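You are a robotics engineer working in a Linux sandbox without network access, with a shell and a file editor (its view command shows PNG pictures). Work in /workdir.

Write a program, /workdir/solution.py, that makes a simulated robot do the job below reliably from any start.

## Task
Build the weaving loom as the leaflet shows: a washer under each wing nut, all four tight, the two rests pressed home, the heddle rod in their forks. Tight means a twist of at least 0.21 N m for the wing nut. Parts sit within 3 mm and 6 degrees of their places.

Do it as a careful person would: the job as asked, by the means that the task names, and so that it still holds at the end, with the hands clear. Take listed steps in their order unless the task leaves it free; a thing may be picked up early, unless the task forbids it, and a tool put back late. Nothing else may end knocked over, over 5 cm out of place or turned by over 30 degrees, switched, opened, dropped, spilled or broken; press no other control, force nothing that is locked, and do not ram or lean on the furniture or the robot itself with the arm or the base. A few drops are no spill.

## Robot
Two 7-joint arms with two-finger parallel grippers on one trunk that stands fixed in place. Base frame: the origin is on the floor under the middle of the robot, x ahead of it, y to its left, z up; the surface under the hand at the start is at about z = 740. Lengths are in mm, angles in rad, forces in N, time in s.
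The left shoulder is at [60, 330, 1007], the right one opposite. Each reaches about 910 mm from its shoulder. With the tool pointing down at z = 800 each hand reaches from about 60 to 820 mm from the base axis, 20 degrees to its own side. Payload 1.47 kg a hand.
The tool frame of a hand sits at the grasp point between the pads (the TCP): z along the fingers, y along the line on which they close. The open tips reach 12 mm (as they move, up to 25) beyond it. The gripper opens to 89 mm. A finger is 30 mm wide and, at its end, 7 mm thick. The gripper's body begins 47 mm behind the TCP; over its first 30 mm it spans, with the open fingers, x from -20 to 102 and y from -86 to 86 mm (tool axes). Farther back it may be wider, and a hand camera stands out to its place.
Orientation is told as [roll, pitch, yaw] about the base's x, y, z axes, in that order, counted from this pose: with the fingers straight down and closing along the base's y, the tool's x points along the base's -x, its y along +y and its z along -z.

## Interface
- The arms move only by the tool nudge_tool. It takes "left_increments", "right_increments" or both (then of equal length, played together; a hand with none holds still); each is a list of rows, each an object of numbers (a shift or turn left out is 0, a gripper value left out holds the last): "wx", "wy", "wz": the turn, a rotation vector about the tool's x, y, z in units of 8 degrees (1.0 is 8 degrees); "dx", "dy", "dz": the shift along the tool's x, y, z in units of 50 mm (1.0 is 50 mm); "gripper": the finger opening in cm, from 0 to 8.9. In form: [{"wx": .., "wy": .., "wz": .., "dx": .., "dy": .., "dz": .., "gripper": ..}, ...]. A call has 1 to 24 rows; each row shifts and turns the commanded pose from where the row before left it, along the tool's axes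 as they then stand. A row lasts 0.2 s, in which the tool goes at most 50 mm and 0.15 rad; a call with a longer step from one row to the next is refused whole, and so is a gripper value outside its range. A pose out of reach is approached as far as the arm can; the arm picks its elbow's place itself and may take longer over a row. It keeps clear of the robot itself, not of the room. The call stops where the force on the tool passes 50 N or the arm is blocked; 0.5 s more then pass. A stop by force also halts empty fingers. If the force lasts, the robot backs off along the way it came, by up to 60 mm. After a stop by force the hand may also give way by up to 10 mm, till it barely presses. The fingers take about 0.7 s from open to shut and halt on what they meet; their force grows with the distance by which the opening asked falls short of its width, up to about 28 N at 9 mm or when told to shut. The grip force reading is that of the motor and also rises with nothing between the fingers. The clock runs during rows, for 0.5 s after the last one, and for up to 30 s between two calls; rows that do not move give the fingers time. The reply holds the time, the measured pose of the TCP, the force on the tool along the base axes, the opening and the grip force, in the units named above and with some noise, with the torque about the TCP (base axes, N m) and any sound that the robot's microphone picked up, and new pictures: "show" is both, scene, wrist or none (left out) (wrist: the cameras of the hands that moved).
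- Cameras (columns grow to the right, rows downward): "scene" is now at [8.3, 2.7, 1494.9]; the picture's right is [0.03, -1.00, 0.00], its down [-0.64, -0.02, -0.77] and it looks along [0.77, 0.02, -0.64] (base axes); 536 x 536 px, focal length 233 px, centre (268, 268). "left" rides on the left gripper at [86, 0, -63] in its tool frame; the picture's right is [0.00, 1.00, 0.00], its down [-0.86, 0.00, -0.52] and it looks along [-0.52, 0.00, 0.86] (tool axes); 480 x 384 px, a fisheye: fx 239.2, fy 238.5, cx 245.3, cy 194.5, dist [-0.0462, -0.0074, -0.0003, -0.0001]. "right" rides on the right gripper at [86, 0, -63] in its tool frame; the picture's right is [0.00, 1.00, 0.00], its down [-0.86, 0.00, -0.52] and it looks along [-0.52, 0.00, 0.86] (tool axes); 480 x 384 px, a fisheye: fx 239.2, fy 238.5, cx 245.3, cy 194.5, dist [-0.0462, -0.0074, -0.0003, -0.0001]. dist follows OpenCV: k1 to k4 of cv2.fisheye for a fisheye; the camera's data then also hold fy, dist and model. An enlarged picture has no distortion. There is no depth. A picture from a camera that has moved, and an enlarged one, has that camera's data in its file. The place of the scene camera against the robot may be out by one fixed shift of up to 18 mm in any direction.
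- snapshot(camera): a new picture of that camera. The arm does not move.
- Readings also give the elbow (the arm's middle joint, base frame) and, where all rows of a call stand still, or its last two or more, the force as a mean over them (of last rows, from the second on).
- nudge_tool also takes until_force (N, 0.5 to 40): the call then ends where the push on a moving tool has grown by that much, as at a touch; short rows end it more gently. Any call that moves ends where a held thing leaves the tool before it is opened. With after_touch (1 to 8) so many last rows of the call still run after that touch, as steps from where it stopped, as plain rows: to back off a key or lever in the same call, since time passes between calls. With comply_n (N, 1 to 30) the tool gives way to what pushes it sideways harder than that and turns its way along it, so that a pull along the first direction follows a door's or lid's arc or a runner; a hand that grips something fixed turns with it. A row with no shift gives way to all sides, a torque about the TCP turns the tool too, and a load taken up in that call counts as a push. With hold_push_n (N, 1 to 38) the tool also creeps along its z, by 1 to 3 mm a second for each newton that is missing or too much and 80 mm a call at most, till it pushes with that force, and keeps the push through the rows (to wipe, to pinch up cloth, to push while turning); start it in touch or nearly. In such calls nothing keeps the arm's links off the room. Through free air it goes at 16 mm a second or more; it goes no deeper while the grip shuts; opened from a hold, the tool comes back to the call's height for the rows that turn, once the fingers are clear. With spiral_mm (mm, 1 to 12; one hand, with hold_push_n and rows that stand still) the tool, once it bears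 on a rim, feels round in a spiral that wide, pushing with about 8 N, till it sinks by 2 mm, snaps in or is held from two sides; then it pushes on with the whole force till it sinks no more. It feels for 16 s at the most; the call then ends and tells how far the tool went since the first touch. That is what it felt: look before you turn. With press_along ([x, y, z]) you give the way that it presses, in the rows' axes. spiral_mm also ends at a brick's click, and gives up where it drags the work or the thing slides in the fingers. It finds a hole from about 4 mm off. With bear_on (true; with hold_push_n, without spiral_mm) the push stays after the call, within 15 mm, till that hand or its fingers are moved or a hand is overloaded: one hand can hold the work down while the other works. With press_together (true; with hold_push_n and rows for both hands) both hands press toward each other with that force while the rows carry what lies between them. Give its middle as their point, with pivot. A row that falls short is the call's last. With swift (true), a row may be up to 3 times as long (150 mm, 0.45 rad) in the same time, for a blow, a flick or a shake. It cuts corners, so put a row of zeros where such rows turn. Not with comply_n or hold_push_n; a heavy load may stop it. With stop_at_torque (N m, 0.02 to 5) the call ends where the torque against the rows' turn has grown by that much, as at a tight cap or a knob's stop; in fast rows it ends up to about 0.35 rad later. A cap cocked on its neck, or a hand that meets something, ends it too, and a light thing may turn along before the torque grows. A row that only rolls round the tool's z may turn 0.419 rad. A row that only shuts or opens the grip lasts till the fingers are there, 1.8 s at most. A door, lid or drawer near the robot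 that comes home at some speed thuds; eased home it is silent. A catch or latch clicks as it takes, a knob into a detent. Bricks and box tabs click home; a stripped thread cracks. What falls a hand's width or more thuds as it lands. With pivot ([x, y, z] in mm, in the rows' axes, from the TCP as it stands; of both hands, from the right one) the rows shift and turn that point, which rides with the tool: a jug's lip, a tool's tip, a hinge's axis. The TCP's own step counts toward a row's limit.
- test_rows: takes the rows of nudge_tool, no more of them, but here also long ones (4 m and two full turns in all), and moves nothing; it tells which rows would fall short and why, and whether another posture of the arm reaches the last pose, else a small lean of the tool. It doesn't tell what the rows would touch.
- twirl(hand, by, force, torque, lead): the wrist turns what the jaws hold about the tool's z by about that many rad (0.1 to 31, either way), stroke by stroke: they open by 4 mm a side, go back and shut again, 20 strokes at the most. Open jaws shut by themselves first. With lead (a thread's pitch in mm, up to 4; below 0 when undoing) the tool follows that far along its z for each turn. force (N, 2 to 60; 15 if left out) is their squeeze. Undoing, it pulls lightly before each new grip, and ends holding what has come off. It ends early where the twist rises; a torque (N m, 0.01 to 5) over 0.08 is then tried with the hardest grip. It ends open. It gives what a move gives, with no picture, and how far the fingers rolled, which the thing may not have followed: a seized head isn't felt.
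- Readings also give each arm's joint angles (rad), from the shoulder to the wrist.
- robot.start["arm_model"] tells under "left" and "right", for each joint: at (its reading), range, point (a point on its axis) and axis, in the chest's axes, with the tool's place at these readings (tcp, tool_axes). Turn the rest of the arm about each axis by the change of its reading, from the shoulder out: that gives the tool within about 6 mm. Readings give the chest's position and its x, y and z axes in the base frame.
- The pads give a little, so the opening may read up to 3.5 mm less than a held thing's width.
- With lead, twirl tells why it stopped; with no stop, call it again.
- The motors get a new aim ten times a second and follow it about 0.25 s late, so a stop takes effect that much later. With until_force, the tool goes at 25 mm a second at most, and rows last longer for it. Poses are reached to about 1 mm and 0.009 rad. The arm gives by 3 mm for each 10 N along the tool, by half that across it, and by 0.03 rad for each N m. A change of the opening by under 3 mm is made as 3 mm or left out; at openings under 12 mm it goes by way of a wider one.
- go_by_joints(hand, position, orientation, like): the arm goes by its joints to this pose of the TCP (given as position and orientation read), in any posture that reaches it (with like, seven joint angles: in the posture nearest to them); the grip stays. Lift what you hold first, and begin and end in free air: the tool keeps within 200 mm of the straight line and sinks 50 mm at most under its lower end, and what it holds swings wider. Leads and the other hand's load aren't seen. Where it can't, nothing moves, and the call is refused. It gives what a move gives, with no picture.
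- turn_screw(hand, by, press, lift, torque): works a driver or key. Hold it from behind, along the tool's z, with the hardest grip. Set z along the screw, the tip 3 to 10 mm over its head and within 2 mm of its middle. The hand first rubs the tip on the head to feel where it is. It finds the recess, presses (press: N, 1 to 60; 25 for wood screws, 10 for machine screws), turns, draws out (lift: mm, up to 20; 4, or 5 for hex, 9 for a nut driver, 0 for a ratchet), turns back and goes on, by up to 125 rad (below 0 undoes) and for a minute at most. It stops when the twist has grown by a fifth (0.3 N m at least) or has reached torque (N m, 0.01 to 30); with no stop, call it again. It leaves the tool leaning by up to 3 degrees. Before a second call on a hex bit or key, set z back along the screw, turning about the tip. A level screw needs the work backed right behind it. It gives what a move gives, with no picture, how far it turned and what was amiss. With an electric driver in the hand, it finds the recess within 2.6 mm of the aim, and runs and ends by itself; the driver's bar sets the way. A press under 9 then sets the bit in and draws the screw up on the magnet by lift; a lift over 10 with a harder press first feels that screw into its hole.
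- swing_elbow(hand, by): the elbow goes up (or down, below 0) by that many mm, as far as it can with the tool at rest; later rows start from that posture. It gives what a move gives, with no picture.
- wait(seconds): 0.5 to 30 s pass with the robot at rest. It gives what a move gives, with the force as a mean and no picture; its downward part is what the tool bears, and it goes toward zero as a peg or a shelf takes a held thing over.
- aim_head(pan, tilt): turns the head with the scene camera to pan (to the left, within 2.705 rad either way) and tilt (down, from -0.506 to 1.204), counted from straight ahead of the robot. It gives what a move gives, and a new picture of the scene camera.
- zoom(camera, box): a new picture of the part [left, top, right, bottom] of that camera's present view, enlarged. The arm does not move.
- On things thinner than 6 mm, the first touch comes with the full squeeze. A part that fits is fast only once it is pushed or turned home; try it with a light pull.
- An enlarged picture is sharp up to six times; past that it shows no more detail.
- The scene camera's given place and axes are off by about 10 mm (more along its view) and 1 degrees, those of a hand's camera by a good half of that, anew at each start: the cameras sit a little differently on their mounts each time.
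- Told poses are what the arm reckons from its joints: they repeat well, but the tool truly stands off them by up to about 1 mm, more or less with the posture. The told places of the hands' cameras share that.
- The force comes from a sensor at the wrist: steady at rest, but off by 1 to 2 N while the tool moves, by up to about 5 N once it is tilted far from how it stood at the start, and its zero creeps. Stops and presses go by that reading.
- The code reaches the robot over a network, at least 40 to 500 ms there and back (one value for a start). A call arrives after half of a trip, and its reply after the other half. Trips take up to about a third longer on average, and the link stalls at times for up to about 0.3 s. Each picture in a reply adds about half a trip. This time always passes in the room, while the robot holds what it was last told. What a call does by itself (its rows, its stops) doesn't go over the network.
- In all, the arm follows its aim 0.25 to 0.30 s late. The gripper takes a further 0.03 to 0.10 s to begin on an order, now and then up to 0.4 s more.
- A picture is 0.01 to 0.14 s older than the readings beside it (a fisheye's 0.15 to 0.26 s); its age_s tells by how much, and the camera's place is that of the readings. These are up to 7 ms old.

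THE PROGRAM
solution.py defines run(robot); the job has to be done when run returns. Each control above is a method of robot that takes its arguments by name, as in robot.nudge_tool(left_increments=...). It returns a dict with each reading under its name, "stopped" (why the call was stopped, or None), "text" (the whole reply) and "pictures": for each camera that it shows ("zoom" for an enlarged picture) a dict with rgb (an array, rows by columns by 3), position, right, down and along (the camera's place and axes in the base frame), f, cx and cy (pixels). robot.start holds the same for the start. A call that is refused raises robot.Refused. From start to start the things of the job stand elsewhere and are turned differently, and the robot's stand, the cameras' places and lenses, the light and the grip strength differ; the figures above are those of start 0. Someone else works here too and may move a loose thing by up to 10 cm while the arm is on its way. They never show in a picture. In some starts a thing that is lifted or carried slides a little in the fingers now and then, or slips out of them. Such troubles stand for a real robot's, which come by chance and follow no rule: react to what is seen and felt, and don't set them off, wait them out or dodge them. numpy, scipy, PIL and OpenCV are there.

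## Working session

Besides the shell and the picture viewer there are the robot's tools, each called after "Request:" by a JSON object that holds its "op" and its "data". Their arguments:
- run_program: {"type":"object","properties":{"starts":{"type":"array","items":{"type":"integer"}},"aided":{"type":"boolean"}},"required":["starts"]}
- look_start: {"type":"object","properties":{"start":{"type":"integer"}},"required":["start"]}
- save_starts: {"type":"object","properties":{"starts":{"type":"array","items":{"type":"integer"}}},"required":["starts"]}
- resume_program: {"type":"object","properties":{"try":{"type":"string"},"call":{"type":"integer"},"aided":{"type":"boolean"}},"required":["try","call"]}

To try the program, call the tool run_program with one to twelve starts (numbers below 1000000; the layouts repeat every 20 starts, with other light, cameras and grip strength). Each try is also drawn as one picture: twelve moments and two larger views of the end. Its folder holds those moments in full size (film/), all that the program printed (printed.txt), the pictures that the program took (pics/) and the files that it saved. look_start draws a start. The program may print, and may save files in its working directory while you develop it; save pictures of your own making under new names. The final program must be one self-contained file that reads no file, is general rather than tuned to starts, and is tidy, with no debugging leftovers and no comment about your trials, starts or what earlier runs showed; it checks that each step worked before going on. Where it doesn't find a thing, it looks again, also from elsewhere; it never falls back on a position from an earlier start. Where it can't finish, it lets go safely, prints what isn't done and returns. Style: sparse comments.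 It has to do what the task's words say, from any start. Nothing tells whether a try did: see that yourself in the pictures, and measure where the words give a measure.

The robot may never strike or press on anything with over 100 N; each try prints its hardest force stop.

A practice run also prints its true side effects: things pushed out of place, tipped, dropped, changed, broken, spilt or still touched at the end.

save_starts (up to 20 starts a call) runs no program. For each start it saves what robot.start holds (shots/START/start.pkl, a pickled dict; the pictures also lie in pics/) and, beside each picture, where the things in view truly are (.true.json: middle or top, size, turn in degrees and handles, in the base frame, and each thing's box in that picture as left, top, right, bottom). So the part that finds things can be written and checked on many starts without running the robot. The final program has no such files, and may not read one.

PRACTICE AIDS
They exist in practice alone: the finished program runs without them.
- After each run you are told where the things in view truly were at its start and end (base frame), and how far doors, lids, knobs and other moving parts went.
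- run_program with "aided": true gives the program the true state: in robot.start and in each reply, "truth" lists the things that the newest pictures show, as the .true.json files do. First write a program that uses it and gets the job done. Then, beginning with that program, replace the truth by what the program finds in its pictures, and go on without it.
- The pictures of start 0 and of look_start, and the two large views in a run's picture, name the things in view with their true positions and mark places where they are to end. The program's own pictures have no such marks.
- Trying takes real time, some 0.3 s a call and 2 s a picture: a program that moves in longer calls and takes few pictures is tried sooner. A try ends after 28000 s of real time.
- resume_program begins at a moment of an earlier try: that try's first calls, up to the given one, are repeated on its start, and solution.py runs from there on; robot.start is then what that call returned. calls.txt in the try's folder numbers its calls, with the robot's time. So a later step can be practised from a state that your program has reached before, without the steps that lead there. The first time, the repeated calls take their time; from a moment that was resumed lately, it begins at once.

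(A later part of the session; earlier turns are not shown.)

```bash
cd /workdir && sed -n 44,60p parts.py; cat see.py bench.py
```

```text
STUD_X, HOLE_X, PEG_X = 118.0, 92.0, 12.0
RAIL_H, BEAM_H, STUD_TOP, WASHER_H = 20.0, 16.0, 48.0, 1.6
ALONG_X = frame(turn([0, np.pi / 2, 0]))
WING = np.array([(5.2, 0.9), (12.1, 5.2), (15.9, 12.2), (14.5, 17.4), (9.9, 16.9), (5.0, 7.5)])
PRONG = np.array([(5.5, 22), (20, 22), (20, 38), (10, 38), (5.5, 33)])
NUT_TIP = 12.2

STUD = Shape([lathe([(3, RAIL_H - STUD_TOP), (3, -1), (2, 0)], n=20)], only=lambda P, outline: outline)
RAIL = Shape([box((-140, 140), (-16, 16), (0, RAIL_H))] + [STUD.V + [x, 0, STUD_TOP] for x in (-STUD_X, STUD_X)],
             [(ring(3.1, RAIL_H - 0.9, x), UP) for x in (-PEG_X, PEG_X)], warm)
BEAM = Shape([box((-110, 110), (-15, 15), (0, BEAM_H)), box((-55, 55), (-5.5, 5.5), (BEAM_H, 24))],
             [(ring(3.5, BEAM_H, x), UP) for x in (-HOLE_X, HOLE_X)], warm,
             lambda P, outline: (P[:, 2] < BEAM_H + 0.1) & ((np.abs(P[:, 0]) > 60) | (np.abs(P[:, 1]) > 10)))
WASHER = Shape([lathe([(9.03, 0), (9.03, WASHER_H)], n=24)], [(ring(3.33, WASHER_H, n=24), UP)])
NUT = Shape([lathe([(7.2, 0), (6.05, 8)], n=28), prism(WING, 1.25), prism(WING * [-1, 1], 1.25)],
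            [(ring(4.2, 0, n=24), -UP)], tint=warm)
REST = Shape([box((-20, 20), (-8, 8), (0, 23)), prism(PRONG, 8), prism(PRONG * [-1, 1], 8)]
from parts import *
from functools import lru_cache
from numpy.lib.stride_tricks import sliding_window_view

CELLS = 20


def grid(xs, ys, z):
    x, y = np.meshgrid(xs, ys, indexing='ij')
    return np.stack([x, y, np.full(x.shape, z)], -1)


def silhouette(shape, uv, size):
    """The area that the shape covers, from the pixels of its corners."""
    mask, first = np.zeros(size[::-1], np.uint8), 0
    uv = np.int32(np.clip(uv, -4000, 4000) * 16)
    for part in shape.parts:
        cv2.fillConvexPoly(mask, cv2.convexHull(uv[first:first + len(part)]), 1, shift=4)
        first += len(part)
    return mask


def covered(view, items, uv, grow=1):
    """Which of these pixels show one of the (shape, pose) items."""
    mask = np.zeros(view.size[::-1], np.uint8)
    for shape, T in items:
        corners = apply(T, shape.V)
        if apply(inv(view.T), corners)[:, 2].min() > 5:
            mask |= silhouette(shape, view.project(corners), view.size)
    return sample(cv2.dilate(mask, np.ones((2 * grow + 1,) * 2, np.uint8)), uv) > 0


def evidence(view, kind, P, known):
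    """For each point: 1 where the view shows the kind's colour, -1 where it shows another, 0 where it cannot tell."""
    uv = view.project(P)
    level = 2 * kind.colour(view.hues(uv)) - 1
    alike = covered(view, [(t.kind.shape, t.T) for t in known if t.kind.colour is kind.colour], uv, 2)
    behind = covered(view, [(t.kind.shape, t.T) for t in known] + view.hidden_by[:1], uv)
    return np.float32(np.where(behind, np.maximum(level, 0), level) * (view.inside(uv) & ~alike))


def top_view(views, P, level):
    """A map over the points, each taken from the view that has it nearest and most in the middle."""
    out, best = np.full(P.shape[:2], -1, np.float32), np.zeros(P.shape[:2])
    for view in views:
        uv = view.project(P)
        worth = view.inside(uv) * (1.3 - np.abs(2 * uv / view.size - 1).max(-1)) / ((P - view.T[:3, 3]) ** 2).sum(-1) ** 2
        use = worth > best
        use[use] = ~covered(view, view.hidden_by[:1], uv[use]) if use.any() else False
        if use.any():
            out[use], best[use] = level(view, P[use]), worth[use]
    return out


def best_bar(level, P, length, width, yaws, rim=8.0):
    """Score, place and yaw of the rectangle that stands out most on the map."""
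    cell = P[1, 0, 0] - P[0, 0, 0]
    n = int(np.hypot(length, width) / 2 + rim) // int(cell) + 1
    spread = grid(*[np.arange(-n, n + 1) * cell] * 2, 0)
    found = []
    for yaw in yaws:
        outside = (np.abs(spread @ rz(yaw))[..., :2] - [length / 2, width / 2]).max(-1)
        inner, outer = outside < 0, (outside > 3) & (outside < 3 + rim)
        score = cv2.filter2D(level, -1, np.float32(inner / inner.sum() - 0.4 * outer / outer.sum()), borderType=cv2.BORDER_REPLICATE)
        found.append((score.max() / 1.4, P[np.unravel_index(score.argmax(), score.shape)], yaw))
    return max(found, key=lambda f: f[0])


@lru_cache(None)
def templates(kind):
    """The kind's silhouettes in all its turns, as a camera 200 mm away sees them."""
    i = np.arange(220) + 0.5
    tilt, around = np.arccos(1 - 2 * i / len(i)), np.pi * (1 + 5 ** 0.5) * i
    turns = np.concatenate([Rot.from_euler('ZYZ', np.stack([around, tilt, np.full(len(i), roll)], 1)).as_matrix()
                            for roll in np.arange(14) * np.pi / 14])
    masks = []
    for R in turns:
        corners = (kind.shape.V - kind.middle) @ R.T
        uv = corners[:, :2] * 200 / (200 + corners[:, 2:]) * CELLS / kind.radius + CELLS
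        fine = silhouette(kind.shape, 2 * uv + 0.5, (4 * CELLS + 2,) * 2)
        masks.append(fine.reshape(2 * CELLS + 1, 2, -1, 2).sum((1, 3), dtype=np.uint8).ravel())
    return turns, np.array(masks)


def same_turn(A, B, within):
    return min(angle_of(A.T @ B), angle_of(A.T @ B @ rz(np.pi))) < within


def match(view, kind, middle, known, slack=8.0, keep=10):
    """The poses near that point whose silhouettes best cover the kind's colour."""
    along = unit(middle - view.T[:3, 3])
    right = unit(np.cross(view.T[:3, 1], along))
    axes = np.stack([right, np.cross(along, right), along], 1)
    cell = kind.radius / CELLS
    n = int(slack / cell) + 1
    spread = grid(*[np.arange(-CELLS - n, CELLS + n + 1) * cell] * 2, 0).transpose(1, 0, 2)
    patch = evidence(view, kind, middle + spread @ axes.T, known)
    windows = sliding_window_view(patch, (2 * CELLS + 1,) * 2).reshape((2 * n + 1) ** 2, -1).T
    turns, masks = templates(kind)
    scores = np.vstack([np.float32(chunk) @ windows for chunk in np.array_split(masks, 8)])
    poses = []
    for k in np.argsort(-scores.max(1))[:400]:
        R = axes @ turns[k]
        if not any(same_turn(R, T[:3, :3], 0.4) for T in poses):
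            row, column = divmod(scores[k].argmax(), 2 * n + 1)
            poses.append(frame(R, middle + axes @ [column - n, row - n, 0] * cell - R @ kind.middle))
            if len(poses) == keep:
                break
    return poses


def agreement(view, thing, known):
    """How well the thing's silhouette and the patch of its colour overlap, from 0 to 1."""
    kind, eye = thing.kind, view.T[:3, 3]
    across = unit(np.cross(view.T[:3, 1], thing.middle - eye))
    axes = np.stack([across, unit(np.cross(thing.middle - eye, across)), np.zeros(3)])
    P = thing.middle + grid(*[np.linspace(-1.15, 1.15, 70) * kind.radius] * 2, 0) @ axes
    level = evidence(view, kind, P, known)
    inside = covered(view, [(kind.shape, thing.T)], view.project(P), 0)
    near = cv2.dilate(np.uint8(inside), np.ones((13, 13), np.uint8)) > 0
    hit, empty, left = level[inside].clip(0).sum(), -level[inside].clip(None, 0).sum(), level[near & ~inside].clip(0).sum()
    return hit / (hit + empty + 0.5 * left + 0.1 * inside.sum() + 1e-6)


def ring_map(view, P):
    """How much a washer's two rims stand out around each point of the map."""
    cell = P[1, 0, 0] - P[0, 0, 0]
    uv = view.project(P)
    shade = np.log(sample(view.smooth, uv) + 15)
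    r = np.linalg.norm(grid(*[np.arange(-int(13 / cell), int(13 / cell) + 1) * cell] * 2, 0), axis=-1)

    def step(a, b):
        return cv2.filter2D(shade, -1, np.float32(a / a.sum() - b / b.sum()))

    outer, inner = step((r > 7) & (r < 8.6), (r > 9.6) & (r < 11.2)), step((r > 3.9) & (r < 5.5), r < 2.8)
    body = np.float32((r > 4.2) & (r < 8.2))
    mean = cv2.filter2D(shade, -1, body / body.sum())
    mottle = np.sqrt(np.maximum(cv2.filter2D(shade ** 2, -1, body / body.sum()) - mean ** 2, 0).sum(-1))
    return np.minimum(np.linalg.norm(outer, axis=-1), np.linalg.norm(inner, axis=-1)) / (mottle + 0.05) * view.inside(uv, 20)
from see import *


class Bench:
    """The board and the things on the table, as they were last seen."""

    def __init__(self, views):
        P = grid(np.arange(250, 1000, 6.0), np.arange(-650, 800, 6.0), BOARD_Z)
        level = top_view(views, P, lambda view, P: np.clip(-5 * view.hues(view.project(P)).sum(-1) - 0.3, -1, 1))
        score, place, yaw = best_bar(level, P, 360, 880, np.radians(np.arange(-12, 13, 2)), rim=30)
        if score < 0.2:
            raise Trouble('the board is not in sight')
        self.holders = Thing(holders, frame(rz(yaw), place), built=True)
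        self.things = [self.holders]

    @property
    def board(self):
        return self.holders.T

    @property
    def wall(self):
        """Where the things that stand behind the board begin."""
        return self.board[0, 3] + 183

    def cast(self, views):
        """The board's hues in these views."""
        P = apply(self.board, grid(np.linspace(-160, 160, 30), np.linspace(-420, 420, 70), 0).reshape(-1, 3))
        hues = np.vstack([view.hues(view.project(P))[view.sees(P)] + view.cast for view in views])
        return np.median(hues[hues.sum(1) < np.percentile(hues.sum(1), 75)], 0)

    def all(self, kind, built=None):
        return [t for t in self.things if t.kind is kind and built in (None, t.built)]

    def near(self, point, distance, skip=()):
        return [t for t in self.things if t not in skip and t.gap(point)[0] < distance]

    def ground(self, P, margin=0.0):
        on_board = (np.abs(apply(inv(self.board), P)[..., :2]) < [180 + margin, 440 + margin]).all(-1)
        return np.where(on_board, BOARD_Z, TABLE_Z)

    def height_over_support(self, thing, skip):
        P = thing.points
        height = (P[:, 2] - self.ground(P, -0.8)).min()
        for other in self.near(thing.middle, thing.kind.radius, [thing, *skip]):
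            if other.gap(P).min() < 3:
                height = min([height] + [h for h in np.arange(-6, 3.1, 0.5) if other.gap(P - h * UP).min() < -0.7][:1])
        return height

    def fit(self, views, thing, spread, reach, skip=(), **how):
        """The thing's pose after a fit to the edges in these views, and the share of its edges that were met."""
        others = self.near(thing.middle, thing.kind.radius + 50, [thing, *skip])
        views = [v.behind(others) for v in views if v.inside(v.project(thing.points[::20])).any()]
        centred = frame(p=thing.middle)
        local = inv(centred) @ thing.T
        x, met = fit(lambda x: [(v, thing.kind.shape, nudged(centred, x) @ local) for v in views], spread, reach, **how)
        return nudged(centred, x) @ local, met

    def set_down(self, thing, view, limit, skip=()):
        """Slides the thing along the line of sight until it bears on what is under it."""
        sight = unit(thing.middle - view.T[:3, 3])
        height = self.height_over_support(thing, skip)
        if abs(height) < limit and sight[2] < -0.4:
            thing.T = frame(p=-sight * height / sight[2]) @ thing.T
            return 0.0
        return height

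    def best_pose(self, view, kind, middle, skip=(), slack=8.0, guess=None, held=False):
        """The small part of that kind near the point, in whichever way it lies, and how sure that is."""
        known = self.near(middle, 90, skip)
        found = []
        for T in match(view, kind, middle, known, slack) + ([] if guess is None else [guess]):
            thing = Thing(kind, T)
            if not held:
                self.set_down(thing, view, 12, skip)
            thing.T, met = self.fit([view], thing, [3, 3, 3, 20, 20, 20], 0.09 * kind.radius, skip, step=6, rounds=5)
            found.append((met * agreement(view, thing, known), thing))
        ranked = []
        for _, thing in sorted(found, key=lambda f: -f[0])[:3]:
            thing.T, met = self.fit([view], thing, [4, 4, 4, 10, 10, 10], 1.2, skip)
            off = 0 if held else self.set_down(thing, view, 5, skip)
            ranked.append((met * agreement(view, thing, known) * (0.6 if off else 1), thing))
        return max(ranked, key=lambda f: f[0])[::-1]

    def search(self, views, kind, count, corner, extent):
        """Looks in that stretch of the table for so many more things of the kind, and adds those that it finds."""
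        cell = 3.0 if kind.radius > 60 else 1.5
        height = {rail: 17, beam: 14, rod: 11}.get(kind, 7)
        P = grid(*(np.arange(c, c + e, cell) for c, e in zip(corner, extent)), BOARD_Z + height)
        finder = self.find_bars if kind.radius > 60 else self.find_washers if kind is washer else self.find_small
        found = []
        for thing in finder(views, kind, P) if count else ():
            self.things.append(thing)
            found.append(thing)
            if len(found) == count:
                break
        return found

    def colour_map(self, views, kind, P):
        return top_view(views, P, lambda view, P: evidence(view, kind, P, self.things))

    def find_bars(self, views, kind, P):
        level = self.colour_map(views, kind, P)
        length = 170 if kind is rod else kind.size[0]
        for _ in range(5):
            score, place, yaw = best_bar(level, P, length, kind.size[1], np.radians(np.arange(0, 180, 4)))
            if score < 0.35:
                return
            thing = Thing(kind, frame(rz(yaw), [*place[:2], self.ground(place) - kind.shape.V[:, 2].min()]))
            thing.T, _ = self.fit(views, thing, [8, 8, 1, 0.5, 0.5, 5], 8, step=8)
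            thing.T, met = self.fit(views, thing, [4, 4, 3, 3, 3, 2], 3, step=8)
            if met > 0.4:
                self.set_down(thing, self.view_of(views, thing.middle), 6)
                yield thing
            level[thing.gap(P * [1, 1, 0] + thing.middle * UP).reshape(level.shape) < 6] = 0

    def view_of(self, views, point):
        def worth(view):
            rim = (np.abs(2 * view.project(point) / view.size - 1).max() + 70 * view.scale(point) / view.size[0])
            return view.sees(point[None])[0] * view.scale(point) * min(1, 2 - rim) ** 4 * unit(view.T[:3, 3] - point)[2]
        return max(views, key=worth)

    def find_small(self, views, kind, P):
        level = self.colour_map(views, kind, P).clip(0)
        disc = cv2.getStructuringElement(cv2.MORPH_ELLIPSE, (int(1.05 * kind.radius) | 1,) * 2).astype(np.float32)
        doubtful = []
        for _ in range(kind.count + 4):
            share = cv2.filter2D(level, -1, disc / disc.sum())
            if share.max() < 0.1:
                break
            place = P[np.unravel_index(share.argmax(), share.shape)]
            view = self.view_of(views, place)
            thing, sure = self.best_pose(view, kind, place, slack=0.4 * kind.radius)
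            if sure > 0.35:
                level[covered(view, [(kind.shape, thing.T)], view.project(P), int(4 * view.scale(place)))] = 0
                yield thing
            else:
                level[np.linalg.norm(P - place, axis=-1) < 0.8 * kind.radius] = 0
                doubtful.append((sure, thing))
        for sure, thing in sorted(doubtful, key=lambda f: -f[0]):
            if sure > 0.1:
                yield thing

    def find_washers(self, views, kind, P):
        peaks = []
        for view in views:
            corners = view.on_plane(box((0, view.size[0]), (0, view.size[1]), (0,))[:, :2], P[0, 0, 2])
            low, high = np.maximum(corners.min(0), P[0, 0]), np.minimum(corners.max(0), P[-1, -1])
            if (high - low)[:2].min() > 30:
                Q = grid(np.arange(low[0], high[0], 0.8), np.arange(low[1], high[1], 0.8), P[0, 0, 2])
                score = ring_map(view, Q)
                tops = (score == cv2.dilate(score, np.ones((15, 15), np.uint8))) & (score > 0.6)
                peaks += [(s, p, view) for s, p in zip(score[tops], Q[tops])]
        for _, place, view in sorted(peaks, key=lambda f: -f[0])[:30]:
            thing = Thing(kind, frame(self.board[:3, :3], place))
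            self.set_down(thing, view, 20)
            if all(np.linalg.norm((t.middle - thing.middle)[:2]) > 9 for t in self.all(washer)):
                thing.T, met = self.fit([view], thing, [3, 3, 0.3, 0, 0, 0], 2, step=2)
                if met > 0.6:
                    yield thing
```

```bash
cd /workdir && cat plan.py work.py
```

```text
from hand import *
from collections import namedtuple
from itertools import product

X, Y, Z = np.eye(3)
PAD_HALF, PAD_INSET = 14.5, 1.4
Carry = namedtuple('Carry', 'cost hand grip tool opening grasp goal release')


def both(*values):
    return (0.0,) + tuple(s * v for v in values for s in (1, -1))


class Grip:
    """A way to hold a kind: the pads close along axis on an anchor, which lies one of these margins inside them."""

    def __init__(self, axis, width, anchors, margins, pitches=(0.0,), rolls=(0.0,), floor=1.5, cost=0.0):
        self.axis, self.width, self.floor = axis, width, floor
        self.anchors = np.array(anchors, float)
        self.turns = [(turn([0, p, 0]), turn([r, 0, 0]), cost + abs(p) + 8 * abs(r)) for p, r in product(pitches, rolls)]
        self.seats = np.array([[s * (PAD_HALF - m), 0, tip_depth(width) - PAD_INSET - m] for m in margins for s in both(1)])
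        self.seat_costs = np.array([2 * (1 - m / margins[0]) ** 2 + 0.1 * abs(s) for m in margins for s in both(1)])
        tips = np.vstack([p[p[:, 2] > 0] for p in finger_parts(width)[:2]])
        tips = tips[np.abs(tips[:, 1]) > width / 2 + 3]
        body = np.vstack([box(*b) for b in hand_boxes(width + 14)[:4]])
        self.lows = np.vstack([tips, body])
        self.heights = np.r_[np.full(len(tips), floor), np.full(len(body), 5.0)]

    def poses(self, T):
        """Costs, tool poses, and those poses square to the thing, as it sits once the pads have closed."""
        anchors = apply(T, self.anchors)[:, None]
        costs = (np.linalg.norm(self.anchors - self.anchors[0], axis=1)[:, None] / 40 + self.seat_costs).ravel()
        for sign, (pitch, roll, cost) in product((1, -1), self.turns):
            y = sign * T[:3, :3] @ self.axis
            z = unit(y[2] * y - UP)
            square = np.stack([np.cross(y, z), y, z], 1) @ pitch
            if abs((square @ roll)[2, 1]) < 0.6:
                yield (costs + cost,) + tuple(frames(R, (anchors - self.seats @ R.T).reshape(-1, 3)) for R in (square @ roll, square))


def frames(R, places):
    T = np.tile(frame(R), (len(places), 1, 1))
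    T[:, :3, 3] = places
    return T


def bar_grip(width, height, margins):
    return Grip(Y, width, [(x, 0, height) for x in both(25, 50, 70)], margins, both(0.15, 0.3, 0.45), both(0.1, 0.2, 0.3))


LEANS = both(0.15, 0.3, 0.42, 0.55, 0.7, 0.85, 1.0, 1.1, 1.17)
NUT_WINGS = Grip(Y, 2.5, [(0, 0, 14.5)], [3.3])
GRIPS = {
    rail: [bar_grip(32, 10, [5.5, 3, 1])],
    beam: [bar_grip(30, 8, [4.5, 2, 0.5])],
    rod: [bar_grip(22, 0, [6.5, 4.5, 3])],
    washer: [Grip(Y, 18.06, [(0, 0, 0.8)], [3.0, 2.3], both(0.12, 0.25, 0.38, 0.5))],
    nut: [Grip(X, 31.8, [(0, 0, NUT_TIP)], [4, 3, 2.5, 2.1, 1.7], LEANS, both(0.15), floor=-0.2)],
    rest: [Grip(X, 40, [(0, 0, z) for z in (27, 20, 13, 33)], [7, 5, 4, 3, 2], LEANS, both(0.15), floor=0.8),
           Grip(Y, 16, [(0, 0, 20)], [7, 4], both(0.2), cost=0.3),
           Grip(Z, 50, [(0, 0, 13)], [5, 3], both(0.2), cost=3.0)],
}


class Planner:
    def __init__(self, bench, hands):
        self.bench, self.hands = bench, hands

    def clear_of_room(self, grip, tools):
        clear = (tools[:, 2, 2] < -0.3) & ((tools[:, 2, :3] @ grip.lows.T - grip.heights).min(1) + tools[:, 2, 3] >= TABLE_Z)
        P = grip.lows @ tools[clear, :3, :3].transpose(0, 2, 1) + tools[clear, None, :3, 3]
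        clear[clear] = ((P[..., 2] - self.bench.ground(P, 1.5) >= grip.heights) & (P[..., 0] < self.bench.wall)).all(1)
        return clear

    def crowding(self, grip, tool, own, others):
        """A cost for how little room the hand has there, and the opening that suits it; None if it has no room."""
        back = inv(tool)
        own, others = apply(back, own), apply(back, others)
        others = others[(np.abs(others - [35, 0, -50]) < [80, 90, 90]).all(1)]
        for slack, cost in ((14, 0.0), (9, 0.3), (5.5, 1.0)):
            boxes = hand_boxes(grip.width + slack)
            fingers = boxes[[5, 6, 8, 9]]
            fingers[0, 1, 0], fingers[2, 1, 1] = grip.width / 2, -grip.width / 2
            fingers[[0, 2], 2, 1] = tip_depth(grip.width)
            near = min(distance(fingers, others), distance(boxes[[0, 1, 2, 3, 4, 7, 10]], np.vstack([own, others])) - 3)
            if near > (3.0 if slack > 6 else 0.8):
                return cost + 0.3 * max(3 - near, 0), grip.width + slack
        return None

    def strain(self, hand, tool):
        """A cost for how hard the pose is on the arm; None if it is out of reach."""
        q = hand.arm.posture(tool) if hand.arm.slack(tool) > 7 else None
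        if q is None or hand.arm.forward(q)[1][5, 0] > self.bench.wall - 70:
            return None
        return max(25 - hand.arm.slack(tool), 0) / 25 + max(abs(q[6]) - 2.4, 0) + 0.03 * abs(q[6])

    def surroundings(self, thing, place):
        return np.vstack([t.points for t in self.bench.near(place, 260, [thing])] + [np.zeros((1, 3))])

    def carries(self, thing, T, goals, grips, hands=None):
        """The cheapest way to take the thing at T and bring it to one of the (cost, pose) goals with one grip."""
        picks = []
        for grip in grips:
            for costs, tools, squares in grip.poses(T):
                picks += [(costs[k], grip, tools[k], squares[k]) for k in np.flatnonzero(self.clear_of_room(grip, tools))]
        points = thing.kind.points[::3]
        others = self.surroundings(thing, T[:3, 3])
        goal_costs, poses = np.array([g[0] for g in goals]), np.array([g[1] for g in goals])
        around, best = {}, None
        for cost, grip, tool, square in sorted(picks, key=lambda p: p[0]):
            if best and cost + goal_costs.min() >= best.cost - 0.2:
                break
            ends = poses @ inv(T) @ square
            end_costs = goal_costs + 0.5 * np.arccos(np.clip(-ends[:, 2, 2], -1, 1))
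            ks = np.flatnonzero(self.clear_of_room(grip, ends))
            able = [(h, ks[h.arm.slack(ends[ks]) > 7]) for h in hands or self.hands if len(ks)]
            able = [(h, ks) for h, ks in able if len(ks) and self.strain(h, tool) is not None]
            room = self.crowding(grip, tool, apply(T, points), others) if able else None
            for hand, ks in able if room else ():
                there = inv(hand.aim) @ tool
                so_far = cost + room[0] + self.strain(hand, tool) + 0.5 * (angle_of(there[:3, :3]) > 0.3 or np.linalg.norm(there[:3, 3]) > 120)
                for k in ks[np.argsort(end_costs[ks])]:
                    if best and so_far + end_costs[k] >= best.cost:
                        break
                    strain = self.strain(hand, ends[k])
                    if strain is not None:
                        if k not in around:
                            around[k] = self.surroundings(thing, poses[k][:3, 3])
                        release = self.crowding(grip, ends[k], apply(poses[k], points), around[k])
                        total = so_far + end_costs[k] + strain + release[0] if release else np.inf
                        if total < (best.cost if best else np.inf):
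                            best = Carry(total, hand, grip, tool, room[1], inv(square) @ T, poses[k], release[1])
        return best

    def laid(self, thing, R, place):
        """The pose with these axes that has the thing's middle over the place and its lowest point on the ground."""
        T = frame(R, np.r_[place[:2], 0] - R @ thing.kind.middle)
        return lifted(T, self.bench.ground(place) - apply(T, thing.kind.shape.V)[:, 2].min())

    def free_places(self, thing, count):
        """Bare places on the table before the board, the handiest first."""
        long = thing.kind.radius > 60
        places = apply(self.bench.board, grid([-235, -275, -315, -355], np.arange(-400, 401, 50.0), 0).reshape(-1, 3))
        reach = np.linspace(-1, 1, 15)[:, None] * Y * (thing.kind.radius if long else 40)
        others = [t for t in self.bench.things if t is not thing]
        handy = [440, thing.middle[1] if long else 0]
        free = (p for p in sorted(places, key=lambda p: np.linalg.norm(p[:2] - handy))
                if p[0] > 310 and min(t.gap(p + reach).min() for t in others) > (45 if long else 60))
        return [p for p, _ in zip(free, range(count))]

    def resting_poses(self, thing, count):
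        """Poses on bare places in which the thing lies as it does now, but turned."""
        R = thing.T[:3, :3]
        if thing.kind is washer:
            places = [apply(self.bench.board, [x, STRIP_Y, 8]) for x in np.arange(-120, 61, 30.0)]
            return [frame(self.bench.board[:3, :3], p) for p in places
                    if np.linalg.norm(thing.middle - p) > 20 and all(t.gap(p)[0] > 18 for t in self.bench.all(washer) if t is not thing)]
        if thing.kind.radius > 60:
            turns = [rz(a) for a in (np.pi / 2, -np.pi / 2)]
        else:
            turns = [rz(a) @ R for a in np.arange(14) * np.pi / 7]
        return [self.laid(thing, R, p) for p in self.free_places(thing, count) for R in turns]

    def upright_goals(self, thing):
        """Poses on a bare place from which a wing nut that is let go comes to stand on its foot."""
        return [(2 * abs(tilt) ** 2, self.laid(thing, rz(yaw) @ turn([tilt, 0, 0]), p)) for p in self.free_places(thing, 2)
                for yaw in np.arange(12) * np.pi / 6 for tilt in both(0.25, 0.35, 0.42, 0.5, 0.57)]

    def first_carry(self, thing, goals, grips):
        """A carry to a goal, else to a place from which one is possible; and whether it is the former."""
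        direct = self.carries(thing, thing.T, goals, grips)
        if direct and direct.cost < 6:
            return direct, True
        onward = [(self.carries(thing, T, goals, grips), T) for T in self.resting_poses(thing, 1)]
        stops = [(carry.cost + 1.5, T) for carry, T in onward if carry]
        stop = self.carries(thing, thing.T, stops, GRIPS[thing.kind]) if stops else None
        if direct and not (stop and stop.cost < direct.cost):
            return direct, True
        return stop, False


def distance(boxes, P):
    """The least distance, along an axis, of these points from these boxes."""
    return min([np.maximum(b[:, 0] - P, P - b[:, 1]).max(1).min() for b in boxes]) if len(P) else np.inf
from plan import *

QUARTER = frame(rz(np.pi / 2))
HALF = frame(rz(np.pi))


class Lost(Trouble):
    pass


class Worker:
    """Finds, takes and puts down things with either hand."""

    def __init__(self, robot):
        self.robot, self.state = robot, dict(robot.start)
        self.hands = [Hand(robot, self.state, name) for name in ('left', 'right')]
        self.busy = list(self.hands)
        self.bench = self.planner = None
        self.surveys = 0

    def park(self, hand):
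        hand.travel(frame(pointing(0, 0.1), [380, 520 * hand.side, 980]), self.bench.wall)

    def go(self, hand, goal, **how):
        for other in self.busy:
            if other is not hand:
                self.park(other)
        self.busy = [hand]
        hand.travel(goal, self.bench.wall, **how)

    def prepare(self):
        try:
            self.bench = Bench([View(picture) for picture in self.state['pictures'].values()])
        except Trouble:
            views = []
            for hand in self.hands:
                hand.travel(frame(pointing(0, 0.2), [480, 280 * hand.side, 1080]))
                views.append(hand.view(self.robot.snapshot(camera=hand.name)['pictures'][hand.name]))
            self.bench = Bench(views)
        self.planner = Planner(self.bench, self.hands)
        for hand in self.hands:
            hand.study_fingers()
        self.busy, views = [], []
        for hand in self.hands:
            middle = apply(self.bench.board, [-70, 330 * hand.side, 0])
            self.go(hand, hand.above(hand.eye_pose(middle, 2.2 * hand.side, 200), 0), opening=89)
            side = [hand.look(middle + [x, 0, 0], 130) for x in (-40, 160)]
            tiles = self.overview(hand, 0)
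            board = refine(side + tiles, BOARD, self.bench.board, [20, 20, 0, 0, 0, 3], 25, step=12)[0]
            hand.fix, self.bench.holders.T, _ = hand.fit_mount(hand.fix, 5, [side, tiles], board)
            hand.cast = self.bench.cast(tiles)
            for view in tiles:
                view.T, view.cast = view.told @ hand.fix, hand.cast
            views += tiles
        self.take_stock(views)

    def overview(self, hand, variant):
        """Enlarged pictures of the hand's half of the table; each variant is taken from another place."""
        x, y, yaw = ((-130, 250, 0), (-180, 150, 0.7), (-150, 330, -0.7))[variant % 3]
        place = apply(self.bench.board, [x, y * hand.side, 310])
        self.go(hand, hand.above(frame(pointing(yaw * hand.side, 0.2), place), 0), opening=89)
        return [hand.look(apply(self.bench.board, [x, y * hand.side, 0]), 125) for x in (-290, -70, 110) for y in (110, 330, 520)]

    def survey(self):
        self.surveys += 1
        self.take_stock([view for hand in self.hands for view in self.overview(hand, self.surveys)])

    def take_stock(self, views):
        bench = self.bench
        bench.things = [t for t in bench.things if t.built]
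        for kind in (rail, beam, rod, nut, rest, washer):
            bench.search(views, kind, kind.count - len(bench.all(kind)), bench.board[:2, 3] - [420, 560], (600, 1110))

    def pictures_of(self, hand, thing):
        if thing.kind.radius < 60:
            return [hand.look(thing.points, 9)]
        along = thing.kind.points[:, 0]
        return [hand.look(thing.points[s * along > 20], 8) for s in (1, -1)]

    def inspect(self, hand, thing):
        """Measures where a loose thing lies from where the hand is."""
        bench, views = self.bench, self.pictures_of(hand, thing)
        if thing.kind in (nut, rest):
            found, sure = bench.best_pose(views[0], thing.kind, thing.middle, [thing], guess=thing.T)
            T, good = found.T, sure > 0.4
        else:
            flat = [0, 0, 0] if thing.kind is washer else [3, 3, 3] if thing.kind is not rod else [0, 0, 3]
            trial = Thing(thing.kind, bench.fit(views, thing, [5, 5, 1.5] + flat, 6 if thing.kind.radius > 60 else 3.5)[0])
            bench.set_down(trial, views[0], 4, [thing])
            T, met = bench.fit(views, trial, [2, 2, 0.7] + flat, 1.5, skip=[thing], plain=True)
            good = met > 0.6
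        if not good:
            raise Lost(f'a {thing.kind.name} is not where it was')
        thing.T, thing.studied = T, True

    def study(self, thing):
        """Takes a close look from above at a small thing and those near it."""
        stands = [(hand, hand.eye_pose(thing.middle + 25 * rz(yaw) @ X, yaw, 150))
                  for hand in self.hands for yaw in (0.0, -0.7, 0.7)]
        hand, stand = max(stands, key=lambda s: min(s[0].arm.slack(s[1]), 60) + 20 * (s[0] in self.busy))
        self.go(hand, hand.above(stand, 0), opening=70)
        self.inspect(hand, thing)
        for other in self.bench.near(thing.middle, 60, [thing]):
            if other.kind in (nut, rest) and not other.built and not other.studied:
                self.inspect(hand, other)

    def regard(self, hand):
        """Measures how the load sits in the hand."""
        thing, views = hand.load, self.pictures_of(hand, hand.load)
        thing.T = views[0].tool @ hand.grasp
        long = thing.kind.radius > 60
        spread = [2, 2, 2] + ([4, 4, 4] if long else [12, 12, 12])
        T, met = self.bench.fit(views, thing, spread, 4 if long else 2)
        if met < 0.7 and thing.kind in (nut, rest):
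            T = self.bench.best_pose(views[0], thing.kind, thing.middle, [thing], guess=T, held=True)[0].T
        thing.T = T
        thing.T, met = self.bench.fit(views, thing, spread, 1.2, plain=True)
        if met < 0.45:
            raise Lost(f'the {thing.kind.name} is not to be seen in the hand')
        hand.grasp = inv(views[0].tool) @ thing.T

    def lower(self, hand, goal, beyond=0.0, force=3.5):
        """Goes down to the pose, slowly at last, and stops at a touch; tells how far above the pose it ends."""
        end = shifted(hand.aim, goal[:3, 3] - hand.pose[:3, 3])
        slow = lifted(end, min(4, hand.aim[2, 3] - end[2, 3]))
        hand.follow(hand.way(hand.aim, slow, 10) + hand.way(slow, lifted(end, -beyond), 1), until_force=force)
        return hand.pose[2, 3] - goal[2, 3]

    def line_up(self, hand, goal, height, within=0.35, **how):
        """Goes to that height straight above the pose, exactly."""
        over = lifted(goal, height)
        hand.insist(hand.move(over, pause=1, **how))
        hand.settle(over, within, hand.load.kind.radius if hand.load else 30)

    def rise(self, hand, height):
        hand.insist(hand.follow(hand.way(hand.aim, lifted(hand.aim, 8), 4) + hand.way(lifted(hand.aim, 8), hand.above(hand.aim, height), 20), pause=2))

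    def take(self, thing, carry):
        """Grips the thing and lifts it; tells whether that worked."""
        hand, grip = carry.hand, carry.grip
        self.line_up(hand, carry.tool, 35, openings={0: carry.opening})
        tips = apply(carry.tool, grip.lows)
        grounded = (tips[:, 2] - self.bench.ground(tips, 1.5)).min() < 0.5
        held = False
        if self.lower(hand, carry.tool, 2.0 * grounded) < 2.5:
            held = -4 < hand.grip(0) - grip.width < 2
            if held:
                hand.load, hand.grasp = thing, inv(hand.pose) @ carry.tool @ carry.grasp
            else:
                hand.grip(carry.opening)
        self.rise(hand, 45)
        if held:
            self.regard(hand)
        return held

    def let_go(self, hand, opening, height=50):
        hand.grip(opening)
        hand.load = None
        self.rise(hand, height)

    def put(self, carry, within=0.8):
        """Sets the load down at the carry's goal and sees how it lies."""
        hand, thing = carry.hand, carry.hand.load
        self.go(hand, hand.above(carry.goal @ inv(hand.grasp), 35))
        self.regard(hand)
        tool = carry.goal @ inv(hand.grasp)
        self.line_up(hand, tool, 6, within, step=10, until_force=4)
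        if self.lower(hand, tool, 2.0) > 3.5:
            raise Trouble(f'something is in the way of the {thing.kind.name}')
        self.let_go(hand, carry.release)
        self.inspect(hand, thing)

    def fetch(self, thing, goals, grips=None):
        """Ends with the thing in a hand, in a grip that suits one of the goals."""
        for _ in range(8):
            if thing.kind in (nut, rest) and not thing.studied:
                self.study(thing)
            carry, final = self.planner.first_carry(thing, goals, grips or GRIPS[thing.kind])
            if carry is None:
                raise Trouble(f'there is no way to take a {thing.kind.name}')
            hand = carry.hand
            self.go(hand, hand.above(carry.tool, 70 if thing.kind.radius > 60 else 42), opening=carry.opening)
            self.inspect(hand, thing)
            exact = self.planner.carries(thing, thing.T, [(0, carry.goal)], [carry.grip], [hand])
            if exact and angle_of(exact.tool[:3, :3].T @ carry.tool[:3, :3]) < 0.4 and self.take(thing, exact):
                if final:
                    return exact
                self.put(exact)
        raise Trouble(f'a {thing.kind.name} could not be taken')
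```

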